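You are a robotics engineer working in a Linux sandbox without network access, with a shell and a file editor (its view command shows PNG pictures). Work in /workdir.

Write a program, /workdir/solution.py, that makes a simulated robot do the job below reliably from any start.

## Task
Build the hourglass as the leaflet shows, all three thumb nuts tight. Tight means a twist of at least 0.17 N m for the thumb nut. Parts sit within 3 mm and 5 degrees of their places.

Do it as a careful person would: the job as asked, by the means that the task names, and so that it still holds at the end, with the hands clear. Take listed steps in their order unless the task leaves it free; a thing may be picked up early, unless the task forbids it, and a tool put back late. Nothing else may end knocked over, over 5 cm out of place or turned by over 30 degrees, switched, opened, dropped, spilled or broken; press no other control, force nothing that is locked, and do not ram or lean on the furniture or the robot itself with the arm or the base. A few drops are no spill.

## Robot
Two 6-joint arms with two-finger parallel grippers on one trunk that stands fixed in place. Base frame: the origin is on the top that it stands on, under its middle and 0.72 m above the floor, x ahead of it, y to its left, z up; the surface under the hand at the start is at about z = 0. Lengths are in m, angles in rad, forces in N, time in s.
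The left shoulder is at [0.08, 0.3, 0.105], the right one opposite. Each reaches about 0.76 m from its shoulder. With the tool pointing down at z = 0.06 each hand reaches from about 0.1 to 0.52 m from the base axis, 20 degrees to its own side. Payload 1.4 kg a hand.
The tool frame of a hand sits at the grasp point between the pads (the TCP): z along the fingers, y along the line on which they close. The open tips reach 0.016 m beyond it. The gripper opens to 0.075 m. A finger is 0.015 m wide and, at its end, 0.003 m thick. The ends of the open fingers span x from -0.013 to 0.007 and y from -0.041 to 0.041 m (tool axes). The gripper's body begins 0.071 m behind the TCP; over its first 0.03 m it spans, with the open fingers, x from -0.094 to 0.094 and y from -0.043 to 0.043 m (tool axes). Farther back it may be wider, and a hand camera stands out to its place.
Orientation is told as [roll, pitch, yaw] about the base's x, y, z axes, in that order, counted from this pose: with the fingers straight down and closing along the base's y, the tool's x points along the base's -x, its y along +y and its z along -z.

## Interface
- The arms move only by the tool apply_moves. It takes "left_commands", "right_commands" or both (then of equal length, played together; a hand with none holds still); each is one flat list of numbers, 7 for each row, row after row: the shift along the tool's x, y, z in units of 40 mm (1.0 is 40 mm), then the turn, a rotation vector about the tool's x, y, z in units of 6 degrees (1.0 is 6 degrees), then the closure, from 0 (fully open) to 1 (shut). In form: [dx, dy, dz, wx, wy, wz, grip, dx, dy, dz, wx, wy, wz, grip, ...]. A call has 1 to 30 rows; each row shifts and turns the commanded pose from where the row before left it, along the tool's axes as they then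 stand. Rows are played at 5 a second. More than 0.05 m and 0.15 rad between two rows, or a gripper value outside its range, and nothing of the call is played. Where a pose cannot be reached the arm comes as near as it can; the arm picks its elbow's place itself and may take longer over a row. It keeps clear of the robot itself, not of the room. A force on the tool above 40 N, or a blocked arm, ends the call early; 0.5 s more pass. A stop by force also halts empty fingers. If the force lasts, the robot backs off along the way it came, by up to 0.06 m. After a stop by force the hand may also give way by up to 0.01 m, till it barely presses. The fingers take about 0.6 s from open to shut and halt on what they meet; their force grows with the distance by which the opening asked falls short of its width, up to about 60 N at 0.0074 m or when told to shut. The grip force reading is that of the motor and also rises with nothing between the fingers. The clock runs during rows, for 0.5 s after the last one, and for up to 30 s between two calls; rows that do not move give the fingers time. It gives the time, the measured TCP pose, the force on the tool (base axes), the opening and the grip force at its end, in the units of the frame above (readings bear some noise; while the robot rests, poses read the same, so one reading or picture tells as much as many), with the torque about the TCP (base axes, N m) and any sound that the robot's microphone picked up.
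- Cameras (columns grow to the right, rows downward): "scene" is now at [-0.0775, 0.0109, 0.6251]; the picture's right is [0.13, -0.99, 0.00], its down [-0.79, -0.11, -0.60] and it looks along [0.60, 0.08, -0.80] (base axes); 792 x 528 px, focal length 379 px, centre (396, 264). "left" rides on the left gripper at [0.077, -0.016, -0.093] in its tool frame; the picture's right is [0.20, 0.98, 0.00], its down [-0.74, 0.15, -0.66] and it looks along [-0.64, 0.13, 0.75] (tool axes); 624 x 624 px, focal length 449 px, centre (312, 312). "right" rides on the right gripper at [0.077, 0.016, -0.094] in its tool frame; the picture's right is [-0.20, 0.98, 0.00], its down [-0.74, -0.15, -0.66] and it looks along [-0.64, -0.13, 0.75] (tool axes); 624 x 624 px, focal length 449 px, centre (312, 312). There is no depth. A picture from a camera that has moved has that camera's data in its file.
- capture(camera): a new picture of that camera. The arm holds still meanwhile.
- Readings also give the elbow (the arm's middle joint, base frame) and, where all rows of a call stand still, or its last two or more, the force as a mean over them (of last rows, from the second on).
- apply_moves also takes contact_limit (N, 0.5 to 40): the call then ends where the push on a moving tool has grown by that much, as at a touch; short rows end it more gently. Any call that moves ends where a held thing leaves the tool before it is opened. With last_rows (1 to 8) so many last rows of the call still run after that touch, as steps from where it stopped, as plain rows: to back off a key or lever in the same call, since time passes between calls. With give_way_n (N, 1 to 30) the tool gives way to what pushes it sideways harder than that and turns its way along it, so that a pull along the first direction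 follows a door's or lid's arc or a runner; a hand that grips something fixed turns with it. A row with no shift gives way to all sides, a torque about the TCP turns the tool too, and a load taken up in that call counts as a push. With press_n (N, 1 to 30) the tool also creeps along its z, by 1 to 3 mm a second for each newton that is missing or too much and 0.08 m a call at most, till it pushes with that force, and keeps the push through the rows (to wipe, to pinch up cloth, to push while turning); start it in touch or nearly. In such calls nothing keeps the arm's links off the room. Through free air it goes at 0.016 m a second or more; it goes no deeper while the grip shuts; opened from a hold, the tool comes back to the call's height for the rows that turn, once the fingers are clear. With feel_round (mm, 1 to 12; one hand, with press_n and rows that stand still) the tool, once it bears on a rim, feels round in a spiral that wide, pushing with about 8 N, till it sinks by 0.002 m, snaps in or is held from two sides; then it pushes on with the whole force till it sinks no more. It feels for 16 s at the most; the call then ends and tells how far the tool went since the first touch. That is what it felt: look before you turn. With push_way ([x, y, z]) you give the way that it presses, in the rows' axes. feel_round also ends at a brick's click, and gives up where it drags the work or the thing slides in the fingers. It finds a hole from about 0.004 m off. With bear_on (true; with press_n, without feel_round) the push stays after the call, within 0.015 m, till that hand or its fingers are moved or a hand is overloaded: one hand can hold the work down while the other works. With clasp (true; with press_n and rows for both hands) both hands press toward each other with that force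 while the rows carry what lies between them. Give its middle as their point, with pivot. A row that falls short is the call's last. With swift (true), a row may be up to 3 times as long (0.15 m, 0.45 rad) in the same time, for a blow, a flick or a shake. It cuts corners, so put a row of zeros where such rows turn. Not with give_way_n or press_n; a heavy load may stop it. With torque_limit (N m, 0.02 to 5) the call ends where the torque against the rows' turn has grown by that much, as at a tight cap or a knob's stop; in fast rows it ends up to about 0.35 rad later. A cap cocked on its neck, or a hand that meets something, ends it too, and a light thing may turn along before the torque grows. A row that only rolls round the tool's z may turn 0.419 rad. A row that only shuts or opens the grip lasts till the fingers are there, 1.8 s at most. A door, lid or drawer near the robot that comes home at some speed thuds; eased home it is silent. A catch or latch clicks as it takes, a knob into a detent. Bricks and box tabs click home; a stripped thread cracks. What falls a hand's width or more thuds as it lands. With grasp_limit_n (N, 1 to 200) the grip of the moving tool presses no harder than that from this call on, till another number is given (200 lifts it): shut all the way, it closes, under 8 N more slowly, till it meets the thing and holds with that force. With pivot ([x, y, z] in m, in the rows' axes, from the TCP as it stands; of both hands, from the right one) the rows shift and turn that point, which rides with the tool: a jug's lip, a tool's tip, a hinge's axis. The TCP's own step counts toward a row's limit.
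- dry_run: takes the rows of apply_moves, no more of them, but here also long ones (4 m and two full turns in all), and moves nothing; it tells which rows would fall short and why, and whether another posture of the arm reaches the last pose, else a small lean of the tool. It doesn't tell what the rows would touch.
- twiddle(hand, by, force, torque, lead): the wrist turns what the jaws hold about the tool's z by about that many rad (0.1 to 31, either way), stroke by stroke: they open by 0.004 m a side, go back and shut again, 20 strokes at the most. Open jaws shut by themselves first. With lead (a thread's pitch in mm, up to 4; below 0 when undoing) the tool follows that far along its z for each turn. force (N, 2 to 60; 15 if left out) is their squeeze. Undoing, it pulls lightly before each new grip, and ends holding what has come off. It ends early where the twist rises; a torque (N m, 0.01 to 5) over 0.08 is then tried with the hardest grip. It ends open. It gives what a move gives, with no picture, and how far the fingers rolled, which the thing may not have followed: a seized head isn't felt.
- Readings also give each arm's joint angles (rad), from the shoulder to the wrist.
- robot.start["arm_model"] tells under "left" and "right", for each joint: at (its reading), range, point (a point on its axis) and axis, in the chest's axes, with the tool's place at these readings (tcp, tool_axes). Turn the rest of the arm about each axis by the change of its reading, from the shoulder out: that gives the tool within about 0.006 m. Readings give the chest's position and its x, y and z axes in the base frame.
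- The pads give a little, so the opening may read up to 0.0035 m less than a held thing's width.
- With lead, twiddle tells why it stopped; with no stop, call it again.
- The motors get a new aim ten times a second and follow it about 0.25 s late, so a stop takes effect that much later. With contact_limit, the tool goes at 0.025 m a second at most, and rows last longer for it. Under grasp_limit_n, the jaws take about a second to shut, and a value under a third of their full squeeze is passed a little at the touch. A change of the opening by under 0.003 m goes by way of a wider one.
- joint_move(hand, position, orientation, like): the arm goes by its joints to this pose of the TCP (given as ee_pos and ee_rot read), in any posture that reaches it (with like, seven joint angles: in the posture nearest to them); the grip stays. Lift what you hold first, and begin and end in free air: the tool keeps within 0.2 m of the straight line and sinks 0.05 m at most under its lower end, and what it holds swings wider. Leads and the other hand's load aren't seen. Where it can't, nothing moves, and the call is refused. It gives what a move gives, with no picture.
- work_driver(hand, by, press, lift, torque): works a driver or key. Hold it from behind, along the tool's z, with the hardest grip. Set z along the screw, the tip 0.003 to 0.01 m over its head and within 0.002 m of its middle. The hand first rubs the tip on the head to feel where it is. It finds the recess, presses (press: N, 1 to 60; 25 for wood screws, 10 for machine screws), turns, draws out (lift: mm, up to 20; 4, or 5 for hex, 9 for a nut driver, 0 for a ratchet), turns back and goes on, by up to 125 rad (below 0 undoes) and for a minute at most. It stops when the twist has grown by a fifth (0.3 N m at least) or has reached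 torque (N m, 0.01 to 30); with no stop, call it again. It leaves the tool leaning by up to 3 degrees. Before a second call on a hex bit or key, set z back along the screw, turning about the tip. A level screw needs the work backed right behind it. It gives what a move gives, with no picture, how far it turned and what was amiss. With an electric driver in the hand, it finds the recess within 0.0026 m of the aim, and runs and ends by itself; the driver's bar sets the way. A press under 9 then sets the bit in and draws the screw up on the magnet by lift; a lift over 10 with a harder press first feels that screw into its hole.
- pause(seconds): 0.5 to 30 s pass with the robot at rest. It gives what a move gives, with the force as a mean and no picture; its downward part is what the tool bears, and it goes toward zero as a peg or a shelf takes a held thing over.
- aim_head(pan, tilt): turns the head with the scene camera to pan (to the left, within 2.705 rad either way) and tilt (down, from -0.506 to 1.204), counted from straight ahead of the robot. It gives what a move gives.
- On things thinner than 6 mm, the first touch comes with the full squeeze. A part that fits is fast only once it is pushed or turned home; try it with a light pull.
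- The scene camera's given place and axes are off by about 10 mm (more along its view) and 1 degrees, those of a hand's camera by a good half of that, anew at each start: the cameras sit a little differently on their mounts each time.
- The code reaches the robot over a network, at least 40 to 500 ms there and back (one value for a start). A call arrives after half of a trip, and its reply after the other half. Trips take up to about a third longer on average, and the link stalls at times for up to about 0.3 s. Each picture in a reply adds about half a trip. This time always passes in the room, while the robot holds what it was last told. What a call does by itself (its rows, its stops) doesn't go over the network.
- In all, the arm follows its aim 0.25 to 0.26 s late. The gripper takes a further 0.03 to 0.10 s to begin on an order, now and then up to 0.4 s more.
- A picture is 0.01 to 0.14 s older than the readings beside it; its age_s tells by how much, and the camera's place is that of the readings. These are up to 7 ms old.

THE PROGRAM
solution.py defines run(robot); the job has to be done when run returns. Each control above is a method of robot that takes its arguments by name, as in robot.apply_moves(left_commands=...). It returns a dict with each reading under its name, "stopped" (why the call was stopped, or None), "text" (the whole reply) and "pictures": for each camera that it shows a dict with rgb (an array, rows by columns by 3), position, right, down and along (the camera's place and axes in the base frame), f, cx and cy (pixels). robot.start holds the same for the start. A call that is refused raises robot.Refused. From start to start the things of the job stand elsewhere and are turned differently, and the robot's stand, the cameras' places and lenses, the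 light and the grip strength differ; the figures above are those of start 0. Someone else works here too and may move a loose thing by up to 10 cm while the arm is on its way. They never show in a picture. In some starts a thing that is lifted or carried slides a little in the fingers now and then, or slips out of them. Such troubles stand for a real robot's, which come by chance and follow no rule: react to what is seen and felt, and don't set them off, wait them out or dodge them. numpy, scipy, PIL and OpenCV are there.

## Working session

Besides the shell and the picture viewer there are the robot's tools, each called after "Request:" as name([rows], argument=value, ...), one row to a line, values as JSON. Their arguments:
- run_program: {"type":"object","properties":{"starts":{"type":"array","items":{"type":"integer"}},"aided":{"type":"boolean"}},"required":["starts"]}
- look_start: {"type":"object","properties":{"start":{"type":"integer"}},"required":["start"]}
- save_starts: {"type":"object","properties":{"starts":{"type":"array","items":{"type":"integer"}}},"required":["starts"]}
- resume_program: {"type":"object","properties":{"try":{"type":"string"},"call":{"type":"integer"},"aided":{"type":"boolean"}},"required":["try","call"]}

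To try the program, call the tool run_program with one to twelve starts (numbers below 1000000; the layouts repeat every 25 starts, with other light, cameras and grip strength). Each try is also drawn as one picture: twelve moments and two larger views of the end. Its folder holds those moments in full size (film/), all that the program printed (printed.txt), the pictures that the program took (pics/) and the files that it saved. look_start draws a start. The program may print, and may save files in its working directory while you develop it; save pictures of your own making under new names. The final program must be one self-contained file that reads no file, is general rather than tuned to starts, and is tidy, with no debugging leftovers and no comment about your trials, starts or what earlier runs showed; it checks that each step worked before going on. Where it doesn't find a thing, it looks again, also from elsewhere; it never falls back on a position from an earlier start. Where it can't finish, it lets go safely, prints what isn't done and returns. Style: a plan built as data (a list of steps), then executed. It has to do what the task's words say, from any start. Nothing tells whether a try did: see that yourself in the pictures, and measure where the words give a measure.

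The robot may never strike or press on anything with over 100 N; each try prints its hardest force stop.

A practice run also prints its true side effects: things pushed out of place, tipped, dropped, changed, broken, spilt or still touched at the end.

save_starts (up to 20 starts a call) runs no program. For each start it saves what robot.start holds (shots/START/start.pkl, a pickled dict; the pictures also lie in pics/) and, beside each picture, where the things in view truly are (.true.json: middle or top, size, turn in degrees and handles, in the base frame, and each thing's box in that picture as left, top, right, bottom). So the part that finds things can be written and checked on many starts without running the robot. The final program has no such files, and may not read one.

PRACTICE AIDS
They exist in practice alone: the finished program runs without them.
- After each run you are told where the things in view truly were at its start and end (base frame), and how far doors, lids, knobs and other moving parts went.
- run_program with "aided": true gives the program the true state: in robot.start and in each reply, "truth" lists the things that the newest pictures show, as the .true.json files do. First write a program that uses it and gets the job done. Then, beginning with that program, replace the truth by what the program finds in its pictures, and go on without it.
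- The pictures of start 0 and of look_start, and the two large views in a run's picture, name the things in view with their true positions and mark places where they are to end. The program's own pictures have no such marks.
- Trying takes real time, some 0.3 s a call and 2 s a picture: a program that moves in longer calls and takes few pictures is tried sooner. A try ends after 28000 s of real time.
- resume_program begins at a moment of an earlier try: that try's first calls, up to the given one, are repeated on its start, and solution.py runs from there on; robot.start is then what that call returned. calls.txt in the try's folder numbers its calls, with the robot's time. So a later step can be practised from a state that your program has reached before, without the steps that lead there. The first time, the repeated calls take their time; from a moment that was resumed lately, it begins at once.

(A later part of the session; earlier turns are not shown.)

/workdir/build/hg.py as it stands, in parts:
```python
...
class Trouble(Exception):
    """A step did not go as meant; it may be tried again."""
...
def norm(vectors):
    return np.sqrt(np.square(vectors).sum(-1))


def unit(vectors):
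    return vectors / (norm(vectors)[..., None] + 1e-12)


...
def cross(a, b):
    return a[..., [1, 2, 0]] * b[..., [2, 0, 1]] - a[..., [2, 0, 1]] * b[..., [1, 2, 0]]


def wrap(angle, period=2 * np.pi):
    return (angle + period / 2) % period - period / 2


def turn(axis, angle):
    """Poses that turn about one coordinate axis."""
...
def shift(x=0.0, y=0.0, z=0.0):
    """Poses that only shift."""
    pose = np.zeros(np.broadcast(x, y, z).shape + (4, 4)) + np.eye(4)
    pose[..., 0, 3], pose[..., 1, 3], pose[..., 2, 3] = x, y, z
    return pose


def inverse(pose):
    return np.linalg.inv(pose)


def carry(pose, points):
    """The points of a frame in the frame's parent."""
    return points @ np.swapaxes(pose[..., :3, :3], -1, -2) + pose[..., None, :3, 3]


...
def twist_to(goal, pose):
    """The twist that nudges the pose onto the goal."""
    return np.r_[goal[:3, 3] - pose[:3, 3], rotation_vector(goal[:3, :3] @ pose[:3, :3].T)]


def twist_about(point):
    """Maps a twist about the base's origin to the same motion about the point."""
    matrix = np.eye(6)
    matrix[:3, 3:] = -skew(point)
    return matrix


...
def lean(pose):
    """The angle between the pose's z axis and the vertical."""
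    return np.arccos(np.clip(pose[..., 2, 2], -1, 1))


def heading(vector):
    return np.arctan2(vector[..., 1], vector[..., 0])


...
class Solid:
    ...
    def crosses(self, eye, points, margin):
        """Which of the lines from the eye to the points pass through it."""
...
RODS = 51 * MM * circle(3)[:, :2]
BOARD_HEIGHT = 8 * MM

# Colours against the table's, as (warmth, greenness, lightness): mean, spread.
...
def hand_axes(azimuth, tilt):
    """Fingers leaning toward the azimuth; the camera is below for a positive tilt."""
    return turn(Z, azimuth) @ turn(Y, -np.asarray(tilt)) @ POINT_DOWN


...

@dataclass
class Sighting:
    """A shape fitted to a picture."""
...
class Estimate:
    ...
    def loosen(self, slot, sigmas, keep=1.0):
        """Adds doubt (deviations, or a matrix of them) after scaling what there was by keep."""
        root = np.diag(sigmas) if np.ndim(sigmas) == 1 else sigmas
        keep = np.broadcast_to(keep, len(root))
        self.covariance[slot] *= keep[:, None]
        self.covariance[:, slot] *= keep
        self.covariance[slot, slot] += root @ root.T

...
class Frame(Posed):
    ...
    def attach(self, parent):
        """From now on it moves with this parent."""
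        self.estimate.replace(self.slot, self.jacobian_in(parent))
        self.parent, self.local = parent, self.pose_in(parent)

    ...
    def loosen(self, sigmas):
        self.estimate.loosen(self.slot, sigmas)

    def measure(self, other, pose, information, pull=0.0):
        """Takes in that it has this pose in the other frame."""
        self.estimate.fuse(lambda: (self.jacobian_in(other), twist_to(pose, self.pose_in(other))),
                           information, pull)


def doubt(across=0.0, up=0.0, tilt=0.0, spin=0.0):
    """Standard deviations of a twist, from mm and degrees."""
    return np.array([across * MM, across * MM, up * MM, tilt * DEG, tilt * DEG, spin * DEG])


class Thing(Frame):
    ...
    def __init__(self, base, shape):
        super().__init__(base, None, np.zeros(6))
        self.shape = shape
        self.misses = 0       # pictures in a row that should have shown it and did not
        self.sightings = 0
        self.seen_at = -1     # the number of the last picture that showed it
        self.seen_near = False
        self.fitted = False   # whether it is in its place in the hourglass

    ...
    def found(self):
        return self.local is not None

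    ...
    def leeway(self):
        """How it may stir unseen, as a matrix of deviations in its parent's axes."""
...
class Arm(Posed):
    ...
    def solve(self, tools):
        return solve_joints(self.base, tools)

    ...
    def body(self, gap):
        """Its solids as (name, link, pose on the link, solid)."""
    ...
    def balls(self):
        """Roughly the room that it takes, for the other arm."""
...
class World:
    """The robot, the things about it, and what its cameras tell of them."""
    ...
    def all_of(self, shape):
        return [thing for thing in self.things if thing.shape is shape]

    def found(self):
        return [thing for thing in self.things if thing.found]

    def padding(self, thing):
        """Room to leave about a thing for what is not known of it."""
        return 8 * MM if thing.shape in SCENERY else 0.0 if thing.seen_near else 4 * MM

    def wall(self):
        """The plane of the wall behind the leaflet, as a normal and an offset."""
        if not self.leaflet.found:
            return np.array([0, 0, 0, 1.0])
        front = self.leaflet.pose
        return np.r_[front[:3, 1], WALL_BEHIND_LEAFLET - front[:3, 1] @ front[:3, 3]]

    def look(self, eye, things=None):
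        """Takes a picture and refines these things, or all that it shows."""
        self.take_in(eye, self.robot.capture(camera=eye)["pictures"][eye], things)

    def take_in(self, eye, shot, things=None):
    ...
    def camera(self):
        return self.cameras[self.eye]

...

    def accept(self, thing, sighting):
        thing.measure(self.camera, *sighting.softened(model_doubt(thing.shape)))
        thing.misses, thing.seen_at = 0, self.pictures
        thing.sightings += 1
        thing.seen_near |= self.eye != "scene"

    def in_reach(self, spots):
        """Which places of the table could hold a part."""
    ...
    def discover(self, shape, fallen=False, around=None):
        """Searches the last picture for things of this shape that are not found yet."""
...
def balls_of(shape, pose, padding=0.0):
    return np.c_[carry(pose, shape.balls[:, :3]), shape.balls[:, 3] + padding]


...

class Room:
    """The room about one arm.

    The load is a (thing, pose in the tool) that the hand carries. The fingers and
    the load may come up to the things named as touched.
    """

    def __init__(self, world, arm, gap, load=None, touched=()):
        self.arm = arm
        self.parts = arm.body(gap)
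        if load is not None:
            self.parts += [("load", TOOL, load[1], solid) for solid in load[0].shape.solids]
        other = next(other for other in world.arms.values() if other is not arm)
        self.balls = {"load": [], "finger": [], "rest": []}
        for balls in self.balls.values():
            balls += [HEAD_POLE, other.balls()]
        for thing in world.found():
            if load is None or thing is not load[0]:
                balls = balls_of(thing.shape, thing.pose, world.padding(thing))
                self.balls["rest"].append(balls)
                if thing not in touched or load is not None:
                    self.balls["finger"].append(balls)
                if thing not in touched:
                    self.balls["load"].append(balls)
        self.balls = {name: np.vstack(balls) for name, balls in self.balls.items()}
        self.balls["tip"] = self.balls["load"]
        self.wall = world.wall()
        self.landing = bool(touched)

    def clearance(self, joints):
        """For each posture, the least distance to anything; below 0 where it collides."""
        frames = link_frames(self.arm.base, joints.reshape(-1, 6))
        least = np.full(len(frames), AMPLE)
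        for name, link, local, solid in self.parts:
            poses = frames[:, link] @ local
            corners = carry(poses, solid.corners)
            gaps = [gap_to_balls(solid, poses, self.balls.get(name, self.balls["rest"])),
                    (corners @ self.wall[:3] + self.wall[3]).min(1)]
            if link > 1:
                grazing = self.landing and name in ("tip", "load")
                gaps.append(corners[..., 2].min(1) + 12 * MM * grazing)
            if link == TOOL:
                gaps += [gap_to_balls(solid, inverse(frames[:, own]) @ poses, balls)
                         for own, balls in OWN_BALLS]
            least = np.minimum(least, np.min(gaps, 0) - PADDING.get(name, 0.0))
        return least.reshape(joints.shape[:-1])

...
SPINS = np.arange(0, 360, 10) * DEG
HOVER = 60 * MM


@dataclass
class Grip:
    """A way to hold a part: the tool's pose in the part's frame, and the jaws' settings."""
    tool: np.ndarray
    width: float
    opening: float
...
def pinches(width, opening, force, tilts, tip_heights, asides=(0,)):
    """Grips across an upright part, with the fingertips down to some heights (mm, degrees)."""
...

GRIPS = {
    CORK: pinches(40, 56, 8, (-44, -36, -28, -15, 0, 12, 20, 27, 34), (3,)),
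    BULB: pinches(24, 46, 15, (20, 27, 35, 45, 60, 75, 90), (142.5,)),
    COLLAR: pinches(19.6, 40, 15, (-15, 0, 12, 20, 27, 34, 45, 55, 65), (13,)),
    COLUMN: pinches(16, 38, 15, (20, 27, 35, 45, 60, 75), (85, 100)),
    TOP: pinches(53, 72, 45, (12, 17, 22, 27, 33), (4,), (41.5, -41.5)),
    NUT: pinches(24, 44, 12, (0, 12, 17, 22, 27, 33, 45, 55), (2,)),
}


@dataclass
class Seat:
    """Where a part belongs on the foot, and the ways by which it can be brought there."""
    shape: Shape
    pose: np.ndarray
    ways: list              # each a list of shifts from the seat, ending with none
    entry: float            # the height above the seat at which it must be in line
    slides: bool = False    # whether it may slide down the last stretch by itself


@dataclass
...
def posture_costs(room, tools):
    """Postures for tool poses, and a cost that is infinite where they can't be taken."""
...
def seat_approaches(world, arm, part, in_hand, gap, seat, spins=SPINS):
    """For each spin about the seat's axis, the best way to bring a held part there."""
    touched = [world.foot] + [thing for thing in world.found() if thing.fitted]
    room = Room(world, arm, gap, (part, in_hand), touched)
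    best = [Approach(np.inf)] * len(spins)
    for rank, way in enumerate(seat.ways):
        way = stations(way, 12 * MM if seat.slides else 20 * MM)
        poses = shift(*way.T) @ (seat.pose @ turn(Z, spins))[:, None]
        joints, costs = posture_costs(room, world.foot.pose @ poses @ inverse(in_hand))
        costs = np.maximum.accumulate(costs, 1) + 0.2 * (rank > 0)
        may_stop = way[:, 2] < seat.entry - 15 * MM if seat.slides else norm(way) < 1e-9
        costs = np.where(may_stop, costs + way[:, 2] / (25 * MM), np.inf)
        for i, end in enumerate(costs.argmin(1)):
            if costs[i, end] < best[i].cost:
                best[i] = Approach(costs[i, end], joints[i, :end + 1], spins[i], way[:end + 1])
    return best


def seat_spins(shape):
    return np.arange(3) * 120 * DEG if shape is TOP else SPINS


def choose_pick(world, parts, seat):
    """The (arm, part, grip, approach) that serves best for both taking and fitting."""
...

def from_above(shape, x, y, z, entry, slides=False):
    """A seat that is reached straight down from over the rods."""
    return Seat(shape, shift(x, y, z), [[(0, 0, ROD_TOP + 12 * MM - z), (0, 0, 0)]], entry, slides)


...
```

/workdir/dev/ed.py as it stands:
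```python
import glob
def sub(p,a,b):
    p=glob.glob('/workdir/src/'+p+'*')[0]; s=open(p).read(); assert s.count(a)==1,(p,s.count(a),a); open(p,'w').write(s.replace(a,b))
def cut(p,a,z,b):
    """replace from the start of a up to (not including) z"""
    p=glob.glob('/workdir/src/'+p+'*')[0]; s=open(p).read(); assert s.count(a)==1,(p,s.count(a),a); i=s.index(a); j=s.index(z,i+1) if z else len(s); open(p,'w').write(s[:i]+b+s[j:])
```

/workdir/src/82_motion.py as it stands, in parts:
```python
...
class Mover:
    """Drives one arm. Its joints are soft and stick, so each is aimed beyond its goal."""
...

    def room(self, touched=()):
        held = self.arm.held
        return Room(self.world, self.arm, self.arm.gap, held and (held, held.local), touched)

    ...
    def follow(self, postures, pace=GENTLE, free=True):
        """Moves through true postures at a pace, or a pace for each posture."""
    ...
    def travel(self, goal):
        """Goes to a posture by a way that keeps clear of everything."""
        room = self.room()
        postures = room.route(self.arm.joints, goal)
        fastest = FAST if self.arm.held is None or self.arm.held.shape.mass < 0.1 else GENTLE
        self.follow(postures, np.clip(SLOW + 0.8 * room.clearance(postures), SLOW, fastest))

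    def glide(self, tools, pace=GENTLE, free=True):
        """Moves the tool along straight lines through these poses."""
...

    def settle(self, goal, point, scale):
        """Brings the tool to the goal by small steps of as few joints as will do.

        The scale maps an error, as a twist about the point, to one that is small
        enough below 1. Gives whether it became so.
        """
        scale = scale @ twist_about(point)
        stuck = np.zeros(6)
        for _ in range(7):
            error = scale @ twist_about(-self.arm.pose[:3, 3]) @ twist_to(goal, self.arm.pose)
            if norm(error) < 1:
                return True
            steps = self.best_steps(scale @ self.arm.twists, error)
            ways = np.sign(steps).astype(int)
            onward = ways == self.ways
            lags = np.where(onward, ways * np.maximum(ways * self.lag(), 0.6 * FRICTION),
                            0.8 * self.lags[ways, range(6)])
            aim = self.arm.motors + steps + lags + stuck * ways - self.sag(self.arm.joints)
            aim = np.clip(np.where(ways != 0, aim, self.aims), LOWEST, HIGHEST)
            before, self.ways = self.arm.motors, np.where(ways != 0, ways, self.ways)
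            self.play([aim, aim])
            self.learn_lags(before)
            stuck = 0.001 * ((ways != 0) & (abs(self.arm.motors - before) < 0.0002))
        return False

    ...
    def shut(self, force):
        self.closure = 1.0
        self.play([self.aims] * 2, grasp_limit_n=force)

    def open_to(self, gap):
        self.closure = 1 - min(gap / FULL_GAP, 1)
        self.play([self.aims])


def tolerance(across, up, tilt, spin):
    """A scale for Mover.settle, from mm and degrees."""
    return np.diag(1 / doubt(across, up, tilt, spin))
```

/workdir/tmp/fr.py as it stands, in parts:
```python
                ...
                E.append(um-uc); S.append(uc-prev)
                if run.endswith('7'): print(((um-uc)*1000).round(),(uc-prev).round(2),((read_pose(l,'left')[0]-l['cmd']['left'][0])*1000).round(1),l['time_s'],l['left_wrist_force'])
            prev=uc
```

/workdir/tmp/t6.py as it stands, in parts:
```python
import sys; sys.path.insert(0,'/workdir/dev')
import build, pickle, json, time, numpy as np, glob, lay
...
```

```bash
cd /workdir; python3 - <<'EOF'
import sys; sys.path.insert(0,'/workdir/dev')
from ed import *
sub('82','''    def settle(self''','''    def withdraw(self):
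        """Draws the hand straight out of a tight spot."""
        back = -self.arm.pose[:3, 2]
        level = unit(back * [1, 1, 0])
        ways = unit(np.array([UP, back, UP + back, level + 0.2 * UP, level + UP]))
        lengths = np.arange(5, 200, 10) * MM
        tools = shift(*(ways[:, None] * lengths[:, None]).T).swapaxes(0, 1) @ self.arm.pose
        postures, spare = self.arm.solve(tools)
        clear = self.room().clearance(postures)
        costs = np.cumsum(np.where(spare > 0.02, np.exp(-clear / (4 * MM)) + 0.1, np.inf), 1)
        costs += 30 * np.exp(-clear / (10 * MM))
        way, end = np.unravel_index(costs.argmin(), costs.shape)
        if np.isfinite(costs[way, end]):
            self.follow(postures[way, :end + 1], GENTLE * 0.7)

    def rise(self, height=0.29):
        """Lifts the hand straight up; it must lean outward to get so high."""
        start, postures = self.arm.pose, []
        outward = turn(Z, self.arm.joints[0])
        leans = outward @ turn(Y, -np.arange(0, 1.2, 0.01)) @ inverse(outward)
        for z in np.linspace(start[2, 3], height, 12)[1:]:
            tools = leans @ start
            tools[:, :3, 3] = *start[:2, 3], z
            joints, spare = self.arm.solve(tools)
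            postures.append(joints[(spare > 0.04).argmax()])
        self.follow(np.array(postures))

    def settle(self''')
cut('85','GRIPS = {','@dataclass\nclass Seat','''GRIPS = {
    CORK: pinches(40, 58, 8, (-30, -22, -15, 0, 12, 20, 27, 34), (2.5,)),
    BULB: pinches(24, 46, 15, (20, 27, 35, 45, 60, 75, 90), (142,)),
    COLLAR: pinches(19.6, 40, 12, (-15, 0, 12, 20, 27, 34, 42, 55, 65), (13,)),
    COLUMN: pinches(16, 38, 8, (20, 27, 35, 45, 60, 75), (85, 100)),
    TOP: pinches(53, 72, 45, (12, 17, 22, 27, 33), (3,), (41.5, -41.5)),
    NUT: pinches(24, 44, 12, (0, 12, 17, 22, 27, 33, 45, 55), (1.5,)),
}


''')
cut('85','def from_above',None,'''def pushes(world, arm, ring, start, goal):
    """The best way for the shut fingertips to push a ring over the foot.

    Gives the cost, and the tool's pose when it touches the ring at the start.
    """
    way = unit((goal - start) * [1, 1, 0])
    tips = carry(HAND_AXES, SHUT_FINGERS)
    heights = tips[..., 2] - tips[..., 2].min(1, keepdims=True)
    ahead = tips @ way
    low = np.where(heights < 7.5 * MM, ahead, -1)
    weights = np.exp((low - low.max(1, keepdims=True)) / (0.7 * MM))[..., None]
    front = (weights * tips).sum(1) / weights.sum(1)
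    tools = HAND_AXES.copy()
    tools[:, :3, 3] = start - CORK.radius * way - front
    tools[:, 2, 3] = FOOT_HEIGHT + 2 * MM - tips[..., 2].min(1)
    tools = tools[np.where(heights < 14 * MM, ahead, -1).max(1) < low.max(1) + MM]
    steps = np.outer([-8 * MM, norm((goal - start)[:2])], way)
    joints, costs = posture_costs(Room(world, arm, 0.0, touched=[ring], grazed=[world.foot]),
                                  shift(*steps.T) @ tools[:, None])
    costs = costs.max(1) + 3 * norm((joints[:, 0] - arm.joints) * LEVERS)
    return costs.min(), tools[costs.argmin()]


def stroke(world, arm, nut):
    """The grip and the spins, from first to last, that turn the nut farthest clockwise."""
    room = Room(world, arm, GRIPS[NUT][0].opening, touched=world.assembly())
    spins = heading(nut.middle - arm.base) + np.arange(90, -91, -5) * DEG
    best, most = None, 15 * DEG
    for grip in GRIPS[NUT]:
        tools = shift(*nut.pose[:3, 3]) @ turn(Z, spins) @ grip.tool
        free = posture_costs(room, shift(z=np.array([0, 5 * MM])) @ tools[:, None])[1].max(1) < 4.5
        runs = [list(run) for fits, run in itertools.groupby(range(len(spins)), free.item) if fits]
        for run in runs:
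            reach = spins[run[0]] - spins[run[-1]] - 4 * grip.penalty ** 2
            if reach > most:
                best, most = (grip, spins[run]), reach
    return best


def from_above(shape, x, y, z, entry, slides=False, mate=None):
    """A seat that is reached straight down from over the rods."""
    way = [(0, 0, ROD_TOP + 14 * MM - z), (0, 0, 0)]
    return Seat(shape, shift(x, y, z), [way], entry, slides, mate)


def between_rods(shape, entry, mate=None):
    """A seat in the foot's recess, reached from above or through a gap between the rods."""
    seat = from_above(shape, 0, 0, RECESS_FLOOR, entry, mate=mate)
    low = entry + 14 * MM
    seat.ways += [[(*-2 * rod, low), (0, 0, low), (0, 0, 0)] for rod in RODS]
    return seat


def in_gap(rod):
    """A place for a cork ring on the foot, in the gap opposite a rod."""
    way = [(*-1.2 * rod, 16 * MM), (0, 0, 16 * MM), (0, 0, 0)]
    return Seat(CORK, shift(*-0.85 * rod, FOOT_HEIGHT), [way], 0.0)


def on_rod(shape, rod, z):
    return from_above(shape, *RODS[rod], z, ROD_TOP - z, shape is not NUT)
''')
sub('85','''    slides: bool = False    # whether it may slide down the last stretch by itself
''','''    slides: bool = False    # whether it may slide down the last stretch by itself
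    mate: Shape = None      # the loose part, fitted before, that it must be in line with
''')
sub('85','''HOVER = 60 * MM
''','''HOVER = 60 * MM
HAND_AXES = np.array([hand_axes(azimuth * DEG, tilt * DEG) @ turn(Z, roll * DEG)
                      for azimuth in range(0, 360, 15) for tilt in (12, 22, 32, 45, 60)
                      for roll in range(0, 360, 20)])
SHUT_FINGERS = np.array([[x, y * thickness, z] for y in (-1, 1) for back in (0, 1)
                         for z, least, thickness in np.linspace((16, -7, 3), (-12, -28, 7), 12)
                         for x in [least if back else 7]]) * MM
''')
sub('85','''    touched = [world.foot] + [thing for thing in world.found() if thing.fitted]
    room = Room(world, arm, gap, (part, in_hand), touched)''','''    room = Room(world, arm, gap, (part, in_hand), grazed=world.assembly())''')
sub('85','''Room(world, arm, GRIPS[NUT][0].opening, touched=world.assembly())''','''Room(world, arm, GRIPS[NUT][0].opening, touched=[nut], grazed=[world.top])''')
cut('80','class Room','    def clearance','''class Room:
    """The room about one arm.

    The load is a (thing, pose in the tool) that the hand carries. The fingers may
    come up to the touched things; the fingertips and the load to the grazed ones.
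    """

    def __init__(self, world, arm, gap, load=None, touched=(), grazed=()):
        self.arm, self.wall = arm, world.wall()
        self.landing = bool(touched or grazed)
        self.parts = arm.body(gap)
        if load is not None:
            self.parts += [("load", TOOL, load[1], solid) for solid in load[0].shape.solids]
        fixed = [HEAD_POLE] + [other.balls() for other in world.arms.values() if other is not arm]
        things = {thing: balls_of(thing.shape, thing.pose, world.padding(thing))
                  for thing in world.found() if load is None or thing is not load[0]}
        spared = {"finger": touched, "tip": [*touched, *grazed], "load": grazed}
        self.balls = {name: np.vstack(fixed + [balls for thing, balls in things.items()
                                               if thing not in spared.get(name, ())])
                      for name in [*PADDING, "load"]}

''')
sub('80','self.balls.get(name, self.balls["rest"])','self.balls[name]')
sub('82','''    def room(self, touched=()):
        held = self.arm.held
        return Room(self.world, self.arm, self.arm.gap, held and (held, held.local), touched)''','''    def room(self):
        held = self.arm.held
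        return Room(self.world, self.arm, self.arm.gap, held and (held, held.local))''')
sub('70','''    def padding(self''','''    def loose(self, shape):
        return [thing for thing in self.all_of(shape) if thing.found and not thing.fitted]

    def assembly(self):
        return [self.foot] + [thing for thing in self.things if thing.fitted]

    def sees(self, thing):
        return thing.seen_at == self.pictures

    def padding(self''')
sub('20','''BOARD_HEIGHT = 8 * MM
''','''COLUMN_LEVEL, TOP_LEVEL, NUT_LEVEL = 43 * MM, 161 * MM, 173 * MM
UPPER_RING_LEVEL = 155 * MM
BOARD_HEIGHT = 8 * MM
''')
EOF
cat > src/90_scout.py <<'EOF'
# ---------------------------------------------------------------- scouting

SWEET_SPOT = unit(np.array([0.0, -0.28, 1.0]))   # of a hand's picture, clear of the fingers
SEARCH_ORDER = (FOOT, TOP, LEAFLET, COLUMN, BOARD, BULB, CORK, COLLAR, NUT)
PARKED = np.array([0.0, -0.15, 1.3, 1.45, 0.0, 0.0])


class Scout:
    """Brings the cameras to where they can see what is needed."""

    def __init__(self, world, movers):
        self.world, self.movers = world, movers
        self.parked, self.calibrated = set(), set()

    def survey(self):
        """Lifts the hands clear and finds the parts."""
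        world = self.world
        world.take_in("scene", world.robot.start["pictures"]["scene"])
        self.comb(SEARCH_ORDER[:3])
        for mover in self.movers.values():
            mover.rise()
        self.sweep_head(SEARCH_ORDER[:6], (0.7, -0.7))
        for mover in self.movers.values():
            self.park(mover)
        self.sweep_head(SEARCH_ORDER, (-0.55, 0.1, 0.7))
        if not world.foot.found:
            self.search(FOOT)
        mover = self.nearest(world.foot.middle)
        self.ready(mover)
        for thing in world.found():
            if thing.found and not thing.seen_near and thing.shape not in SCENERY:
                if norm(thing.middle - mover.arm.base) < 0.75:
                    self.view(mover, thing.middle, 0.3, thing)
                    self.comb(SEARCH_ORDER)

    def nearest(self, point):
        return min(self.movers.values(), key=lambda mover: norm(point - mover.arm.base))

    def ready(self, mover):
        """Clears the other arm away, and learns this one's errors if they are not known."""
        for other in self.movers.values():
            if other is not mover:
                self.park(other)
        self.parked.discard(mover)
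        eyes = []
        while mover not in self.calibrated:
            mover.open_to(FULL_GAP)
            self.view(mover, self.world.foot.middle, 0.3, self.world.foot, eyes)
            self.comb(SEARCH_ORDER)
            if len(eyes) >= 3 and mover.arm.knows_tips and self.world.sees(self.world.foot):
                self.calibrated.add(mover)
            elif len(eyes) > 7 or not self.world.foot.found:
                raise Trouble("the hand's camera doesn't make out the foot")

    def park(self, mover):
        """Folds an arm up and turns it aside."""
        if mover in self.parked:
            return
        postures = np.tile(PARKED, (14, 1))
        postures[:, 0] = mover.arm.sign * np.arange(14) * 0.11
        clear = mover.room().clearance(postures)
        mover.travel(postures[(clear + 10 * MM * abs(postures[:, 0])).argmax()])
        self.parked.add(mover)

    def sweep_head(self, shapes, pans, fallen=False):
        for pan in pans:
            self.world.robot.aim_head(pan=pan, tilt=0.9)
            self.world.look("scene")
            self.comb(shapes, fallen)

    def comb(self, shapes, fallen=False, around=None):
        """Forgets what is not where it was, and searches the last picture for these shapes."""
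        world = self.world
        for thing in world.found():
            if thing.parent is world.base and thing.misses > min(thing.sightings - 1, 1):
                world.forget(thing)
        for shape in shapes:
            columns = [thing.middle for thing in world.loose(COLUMN)]
            if shape is not BOARD:
                world.discover(shape, around=around)
            elif columns:
                world.discover(shape, around=np.median(columns, 0))
            if fallen or shape is BULB and world.pictures > 3:
                world.discover(shape, True, around)

    def view(self, mover, point, distance, thing=None, eyes=None):
        """Looks at a point with a hand's camera, from elsewhere than the eyes listed."""
        arm, eyes = mover.arm, [] if eyes is None else eyes
        cameras = np.tile(HAND_AXES @ arm.camera.local, (3, 1, 1))
        scales = np.repeat([1, 1.3, 1.7], len(HAND_AXES))
        rays = cameras[:, :3, :3] @ SWEET_SPOT
        cameras[:, :3, 3] = point - rays * distance * scales[:, None]
        postures, spare = arm.solve(cameras @ inverse(arm.camera.local))
        costs = (6 * scales + 2 * norm((postures - arm.joints) * LEVERS) + 8 * (rays[:, 2] + 0.75) ** 2
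                 + np.where(spare > 0.08, 0, np.inf))
        for eye in eyes:
            costs += 5 * np.exp(-norm(rays - unit(point - eye)) / 0.5)
        best = costs.argsort()[:250]
        best = best[np.isfinite(costs[best])]
        if not len(best):
            raise Trouble("the hand can't look there")
        clear = mover.room().clearance(postures[best])
        wanted = 20 * MM if mover in self.calibrated else 45 * MM
        costs = costs[best] + 1000 * np.maximum(wanted - clear, 0)
        for other in self.world.found():
            for solid in other.shape.solids if other is not thing else ():
                local = carry(inverse(other.pose), np.vstack([point, cameras[best, :3, 3]]))
                costs += 4 * solid.crosses(local[0], local[1:], 8 * MM)
        self.parked.discard(mover)
        mover.travel(postures[best[costs.argmin()]])
        self.world.look(arm.side)
        eyes.append(arm.camera.pose[:3, 3])

    def search(self, shape, around=None):
        """Looks until one more thing of this shape is found: by the head, then by the hands."""
        world = self.world
        wanted = len(world.loose(shape)) + 1
        for mover in self.movers.values():
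            self.park(mover)
        for pan in ([] if around is None else [heading(around)]) + [0.7, 0.1, -0.55, 1.2]:
            self.sweep_head([shape], [pan], fallen=True)
            if len(world.loose(shape)) >= wanted:
                return
        spots = [np.array([x, y, 0.0]) for x in (0.15, 0.38, 0.6) for y in (-0.4, -0.15, 0.1, 0.35)]
        if around is not None:
            spots = 2 * [around] + sorted(spots, key=lambda spot: norm(spot - around))
        eyes = []
        for spot in spots:
            if world.in_reach(spot[None])[0]:
                mover = self.nearest(spot)
                if world.foot.found:
                    self.ready(mover)
                self.view(mover, spot, 0.33, eyes=eyes)
                self.comb([shape], fallen=True)
                if len(world.loose(shape)) >= wanted:
                    return
        raise Trouble(f"a {shape.name} is nowhere to be seen")
EOF
cat > src/92_skills.py <<'EOF'
# ------------------------------------------------------------------ skills

LINE_UP_GAP = 4 * MM
SECOND_TRIES = np.array([0, 0, 1.3, -1.3, 2.6, -2.6]) * MM   # along the camera's view


class Builder:
    """The skills that the steps of the plan call on."""

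    def __init__(self, robot):
        self.world = World(robot)
        self.movers = {side: Mover(self.world, arm) for side, arm in self.world.arms.items()}
        self.scout = Scout(self.world, self.movers)
        self.grip = None

    def holder(self):
        return next((mover for mover in self.movers.values() if mover.arm.held), None)

    # Taking hold

    def fetch(self, seat):
        """Ends with a part for the seat in a hand; gives that hand's mover."""
        world = self.world
        if self.holder():
            return self.holder()
        if not world.loose(seat.shape):
            self.scout.search(seat.shape)
        choice = choose_pick(world, world.loose(seat.shape), seat)
        if choice is None:
            raise Trouble(f"no {seat.shape.name} can be taken as it lies")
        arm, part, grip, approach = choice
        mover = self.movers[arm.side]
        self.scout.ready(mover)
        self.take(mover, part, grip, approach)
        return mover

    def take(self, mover, part, grip, approach):
        world, arm = self.world, mover.arm
        mover.open_to(grip.opening)
        mover.travel(approach.postures[0])
        tool = turn(Z, approach.spin) @ grip.tool
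        for height in (18 * MM, 0.0):
            self.sight(mover, part)
            room = Room(world, arm, grip.opening, touched=[part])
            way = shift(z=np.linspace(height + 20 * MM, 0, 4)) @ part.pose @ tool
            postures, spare = arm.solve(way)
            if (spare.min() < 0 or room.clearance(postures).min() < -2 * MM
                    or norm((way[0, :3, 3] - arm.pose[:3, 3])[:2]) > 15 * MM):
                raise Trouble(f"the {part.shape.name} lies otherwise than it seemed")
            goal = shift(z=height) @ part.pose @ tool
            mover.glide(shift(z=1.5 * MM) @ goal, GENTLE if height else SLOW)
            mover.settle(goal, goal[:3, 3], tolerance(1.5, 1.2 + height / MM / 6, 2.5, 4))
        world.look(arm.side, [part])
        goal = part.pose @ tool
        mover.settle(goal, goal[:3, 3], tolerance(1.5, 1.2, 2.5, 4))
        mover.shut(grip.force)
        if abs(arm.gap - grip.width) > 5 * MM:
            mover.open_to(grip.opening)
            part.loosen(3 * part.leeway())
            raise Trouble(f"the fingers did not close on the {part.shape.name}")
        self.note_hold(arm, part, inverse(tool))
        self.grip = grip
        mover.glide(shift(z=40 * MM) @ arm.pose, GENTLE / 2)
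        self.check_hold(mover)

    @staticmethod
    def note_hold(arm, part, meant):
        """The jaws have centred the part between them and squared it to their pads."""
        part.attach(arm)
        part.loosen(part.leeway() * [0.5, 12, 0.5, 4, 0.7, 4])
        square = np.r_[0, 0, 0, unit(cross(part.local[:3, 2], np.eye(3)[Y]))]
        centred = twist_about(PAD - part.local[:3, 3])[Y]
        part.measure(arm, meant, np.outer(square, square) / DEG ** 2
                     + np.outer(centred, centred) / (0.5 * MM) ** 2)
        arm.held = part

    def sight(self, mover, part):
        """Makes sure with the hand's camera that a loose part is still there."""
        world = self.world
        world.look(mover.arm.side)
        if not world.sees(part):
            place = part.middle
            world.forget(part)
            self.scout.comb([part.shape], fallen=True, around=place)
            if not part.found:
                mover.withdraw()
                self.scout.search(part.shape, place)
            raise Trouble(f"the {part.shape.name} was not where it had been seen")

    def check_hold(self, mover, others=None):
        """Makes sure that the part is still in the fingers, and sees how it sits in them."""
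        arm, part = mover.arm, mover.arm.held
        if arm.gap < self.grip.width / 2 + 2 * MM:
            arm.held = None
            self.world.forget(part)
            raise Trouble(f"the {part.shape.name} has slipped out of the fingers")
        part.loosen(0.1 * part.leeway())
        self.world.look(arm.side, others and [*others, part])

    # Putting in place

    def place_of(self, seat):
        """The seat's pose, in line with the part that it mates with."""
        pose = self.world.foot.pose @ seat.pose
        for mate in self.world.assembly():
            if mate.shape is seat.mate:
                pose[:2, 3] = (mate.pose @ shift(z=mate.shape.height))[:2, 3]
        return pose

    def bring(self, mover, seat):
        """Carries the held part to the seat and lowers it there."""
        world, arm, part = self.world, mover.arm, mover.arm.held
        approaches = seat_approaches(world, arm, part, part.local, arm.gap + 8 * MM, seat,
                                     seat_spins(part.shape))
        approach = min(approaches, key=lambda option: option.cost)
        if np.isinf(approach.cost):
            raise Trouble(f"the {part.shape.name} can't be fitted as it is held")
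        foot_was = world.foot.pose
        mover.travel(approach.postures[0])
        self.check_hold(mover)
        if not world.sees(world.foot) or norm((world.foot.pose - foot_was)[:3, 3]) > 8 * MM:
            raise Trouble("the foot is not where it had been seen")

        def tools(way):
            shifts = shift(*world.foot.pose[:3, :3] @ np.reshape(way, (-1, 3)).T)
            return shifts @ self.place_of(seat) @ turn(Z, approach.spin) @ inverse(part.local)

        over = seat.entry + LINE_UP_GAP
        before = approach.way[approach.way[:, 2] > over + 3 * MM]
        mover.glide(tools(np.vstack([before, UP * (over + MM)])), GENTLE / 2)
        if seat.entry:
            self.enter(mover, seat, approach.spin)
        end = approach.way[-1] + UP * MM
        if self.height_over(part, seat) > end[2] + 1.5 * MM and seat.shape is not NUT:
            mover.glide(tools(end), GENTLE / 2, free=False)
        if self.height_over(part, seat) > end[2] + 5 * MM and seat.shape is not NUT:
            raise Trouble(f"the {part.shape.name} doesn't go down")

    def height_over(self, part, seat):
        return (part.pose - self.place_of(seat))[2, 3]

    def enter(self, mover, seat, spin):
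        """Lines the part up over its rod or hole and dips it, until it goes on."""
        arm, part = mover.arm, mover.arm.held
        for aside in SECOND_TRIES:
            fall = self.line_up(mover, seat, spin, aside)
            depth = self.height_over(part, seat) - seat.entry + 6 * MM
            mover.follow(arm.joints + [[0, depth / fall, 0, 0, 0, 0]], SLOW / 2, free=False)
            if self.height_over(part, seat) < seat.entry - 3 * MM:
                return
            mover.follow(arm.joints - [[0, 8 * MM / fall, 0, 0, 0, 0]], SLOW, free=False)
        raise Trouble(f"the {part.shape.name} doesn't go on")

    def line_up(self, mover, seat, spin, aside):
        """Puts the part on the arc by which the shoulder alone will lower it into place.

        Gives how far it falls for each radian of the shoulder.
        """
        world, arm, part = self.world, mover.arm, mover.arm.held
        for last in (False, False, False, False, True):
            self.check_hold(mover, world.assembly())
            mouth = shift(z=seat.entry) @ self.place_of(seat) @ turn(Z, spin)
            arc = (twist_about(mouth[:3, 3]) @ arm.twists)[:3, 1]
            view = unit((mouth - arm.camera.pose)[:3, 3] * [1, 1, 0])
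            goal = shift(*arc / arc[2] * LINE_UP_GAP + aside * view) @ mouth
            along_arc = np.eye(6)
            along_arc[:2, 2] = -arc[:2] / arc[2]
            scale = tolerance(0.4, 2.0, 2.0, 0.6 if part.shape is TOP else 8) @ along_arc
            if last or norm(scale @ twist_to(goal, part.pose)) < 1.3:
                return -arc[2]
            mover.settle(goal @ inverse(part.local), goal[:3, 3], scale)

    def release(self, mover, seat):
        """Lets the part go where it is; it should come to rest on the seat."""
        world, part = self.world, mover.arm.held
        mover.open_to(min(self.grip.width + 12 * MM, self.grip.opening))
        mover.arm.held = None
        part.attach(world.foot)
        rest = turn(Z, heading(part.local[:3, 0]))
        rest[:3, 3] = *part.local[:2, 3], seat.pose[2, 3]
        if seat.slides:
            rest[:2, 3] = seat.pose[:2, 3]
        part.put(world.foot, rest, doubt(1.2, 1.5, 1.2, 1))
        mover.withdraw()
        return part

    def locate(self, mover, part):
        """Looks at a part on the foot, from elsewhere too if need be."""
        world, eyes = self.world, [mover.arm.camera.pose[:3, 3]]
        world.look(mover.arm.side)
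        while not world.sees(part):
            if len(eyes) > 3:
                world.forget(part)
                raise Trouble(f"the {part.shape.name} is not to be seen in its place")
            self.scout.view(mover, part.middle, 0.2, part, eyes)

    @staticmethod
    def sits(part, seat):
        off = twist_to(part.local, seat.pose)
        return norm(off[:2]) < 2.5 * MM and abs(off[2]) < 2.5 * MM and lean(part.local) < 4 * DEG

    def fit(self, seat):
        """Fetches a part, puts it on its seat and checks it there."""
        mover = self.fetch(seat)
        self.bring(mover, seat)
        part = self.release(mover, seat)
        self.locate(mover, part)
        if not self.sits(part, seat):
            raise Trouble(f"the {part.shape.name} doesn't sit right")
        part.fitted = True

    def slide_in(self, seat):
        """Sets a cork ring down on the foot and slides it into the recess.

        The hand is too wide to hold the ring over the recess, between the rods.
        """
        world = self.world
        ring = next((cork for cork in world.loose(CORK) if cork.parent is world.foot), None)
        if ring is None:
            gaps = [in_gap(rod) for rod in RODS]
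            costs = [min(pushes(world, arm, world.foot, self.place_of(gap)[:3, 3],
                                world.foot.middle)[0] for arm in world.arms.values())
                     for gap in gaps]
            rings = [cork for cork in world.all_of(CORK) if cork.found]
            gap = next((gaps[i] for i in np.argsort(costs)
                        if self.holder() or choose_pick(world, rings, gaps[i])), gaps[0])
            mover = self.fetch(gap)
            self.bring(mover, gap)
            ring = self.release(mover, gap)
            self.locate(mover, ring)
        for _ in range(8):
            if self.sits(ring, seat):
                ring.fitted = True
                return
            mover = self.push(ring, self.place_of(seat)[:3, 3])
            self.locate(mover, ring)
        raise Trouble("the cork ring doesn't drop into the recess")

    def push(self, ring, goal):
        """Pushes a ring on the foot a stretch toward the goal; gives the mover that did."""
        world, start = self.world, ring.pose[:3, 3]
        options = {mover: pushes(world, mover.arm, ring, start, goal)
                   for mover in self.movers.values()}
        mover = min(options, key=lambda mover: options[mover][0])
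        cost, tool = options[mover]
        if np.isinf(cost):
            raise Trouble("the fingers can't get behind the cork ring")
        self.scout.ready(mover)
        arm, way, left = mover.arm, unit((goal - start) * [1, 1, 0]), norm((goal - start)[:2])
        length = left + MM if left < 16 * MM else min(left - 10 * MM, 17 * MM)
        behind = shift(*-4 * MM * way) @ tool
        off = twist_to(behind, arm.pose)
        if norm(off[:3]) > 15 * MM or norm(off[3:]) > 0.15:
            mover.withdraw()
            above = shift(*-10 * MM * way + 18 * MM * UP) @ behind
            mover.open_to(0.0)
            mover.travel(arm.solve(above)[0])
            world.look(arm.side)
        mover.glide(shift(z=MM) @ behind, SLOW)
        mover.settle(behind, behind[:3, 3], tolerance(0.8, 1.0, 3, 3))
        mover.glide(shift(*length * way) @ tool, SLOW / 2)
        moved = np.clip(dot((arm.pose - tool)[:3, 3], way), 0, left)
        rest = shift(*moved * way) @ ring.pose
        rest[2, 3] = RECESS_FLOOR + 2 * MM if left - moved < 4 * MM else FOOT_HEIGHT
        ring.put(world.foot, inverse(world.foot.pose) @ shift(*rest[:3, 3]),
                 doubt(2.5, 2.5, 4) if left - moved < 8 * MM else doubt(2.5, 0.3, 0.3))
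        mover.glide(shift(*-4 * MM * way) @ arm.pose, SLOW)
        return mover

    def screw_on(self, seat):
        """Sets a thumb nut on its rod and turns it, stroke by stroke, until it is tight."""
        world = self.world
        mover = self.fetch(seat)
        self.bring(mover, seat)
        arm, nut = mover.arm, mover.arm.held
        mover.open_to(self.grip.opening)
        arm.held = None
        nut.attach(world.foot)
        nut.put(world.foot, shift(*seat.pose[:2, 3], nut.local[2, 3]), doubt(0.4, 1, 1))
        nut.fitted = True
        grip, spins = stroke(world, arm, nut)
        turned = 0
        while turned < 8 * 2 * np.pi:
            spin = heading(arm.pose[:3, 1]) - np.pi / 2
            back = np.linspace(spins[0] - wrap(spins[0] - spin - 1.5) - 1.5, spins[0], 12)[1:]
            mover.glide(shift(*nut.pose[:3, 3] + 4 * MM * UP) @ turn(Z, back) @ grip.tool, FAST)
            nut.loosen(doubt(0.1, 0.5, 0.2))
            world.look(arm.side, [world.foot, world.top, nut])
            axis = shift(*(world.foot.pose @ seat.pose)[:2, 3], max(nut.pose[2, 3], NUT_LEVEL))
            tools = axis @ turn(Z, spins) @ grip.tool
            mover.glide(tools[0], SLOW)
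            mover.settle(tools[0], axis[:3, 3], tolerance(1.2, 1.2, 3, 5))
            mover.shut(grip.force)
            mover.glide(tools[1:], FAST, free=False)
            turned += spins[0] - spins[-1]
            LOG('stroke', turned, nut.local[2, 3], mover.lag(), mover.reading[arm.side + "_ft_torque"], mover.reading[arm.side + "_wrist_force"], arm.gap)
            mover.open_to(grip.opening)
        mover.withdraw()

    # When something has gone wrong

    def recover(self):
        for mover in self.movers.values():
            if mover not in self.scout.parked:
                mover.withdraw()

    def let_go(self):
        for mover in self.movers.values():
            self.scout.park(mover)
EOF
cat > src/95_plan.py <<'EOF'
# -------------------------------------------------------------------- plan

TRIES = 6


@dataclass
class Step:
    title: str
    skill: object
    seat: Seat


def for_each_rod(title, skill, shape, level):
    return [Step(f"{title} {rod + 1}", skill, on_rod(shape, rod, level)) for rod in range(3)]


PLAN = [
    Step("lay a cork ring in the foot's recess", Builder.slide_in, between_rods(CORK, 5 * MM)),
    Step("stand the bulb in the ring", Builder.fit, between_rods(BULB, CORK.height, mate=CORK)),
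    Step("put the other cork ring on the bulb", Builder.fit,
         from_above(CORK, 0, 0, UPPER_RING_LEVEL, 10 * MM, mate=BULB)),
    *for_each_rod("put a collar on rod", Builder.fit, COLLAR, FOOT_HEIGHT),
    *for_each_rod("put a column on rod", Builder.fit, COLUMN, COLUMN_LEVEL),
    Step("put the marble top on", Builder.fit,
         from_above(TOP, 0, 0, TOP_LEVEL, ROD_TOP - TOP_LEVEL)),
    *for_each_rod("screw a thumb nut tight on rod", Builder.screw_on, NUT, NUT_LEVEL),
]


def attempt(builder, action, *arguments):
    """Does the action, again after a trouble; raises the last trouble if none works."""
    for tries_left in reversed(range(TRIES)):
        try:
            return action(*arguments)
        except Trouble as trouble:
            if not tries_left:
                raise
            print(f"  {trouble}; trying again")
            builder.recover()


def run(robot):
    builder, pending = Builder(robot), list(PLAN)
    try:
        attempt(builder, builder.scout.survey)
        while pending:
            attempt(builder, pending[0].skill, builder, pending[0].seat)
            pending.pop(0)
        print("The hourglass is built.")
    except (Trouble, robot.Refused) as trouble:
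        print(f"Stopped: {trouble}. Not done: {'; '.join(step.title for step in pending)}.")
    builder.let_go()
EOF
python3 - <<'EOF'
import sys; sys.path.insert(0,'/workdir/dev')
from ed import *
sub('70','''    def accept(self''','''    def forget(self, thing):
        thing.put(self.base, None, np.zeros(6))
        thing.misses, thing.fitted = 0, False

    def accept(self''')
EOF
```

```text
(no output)
```

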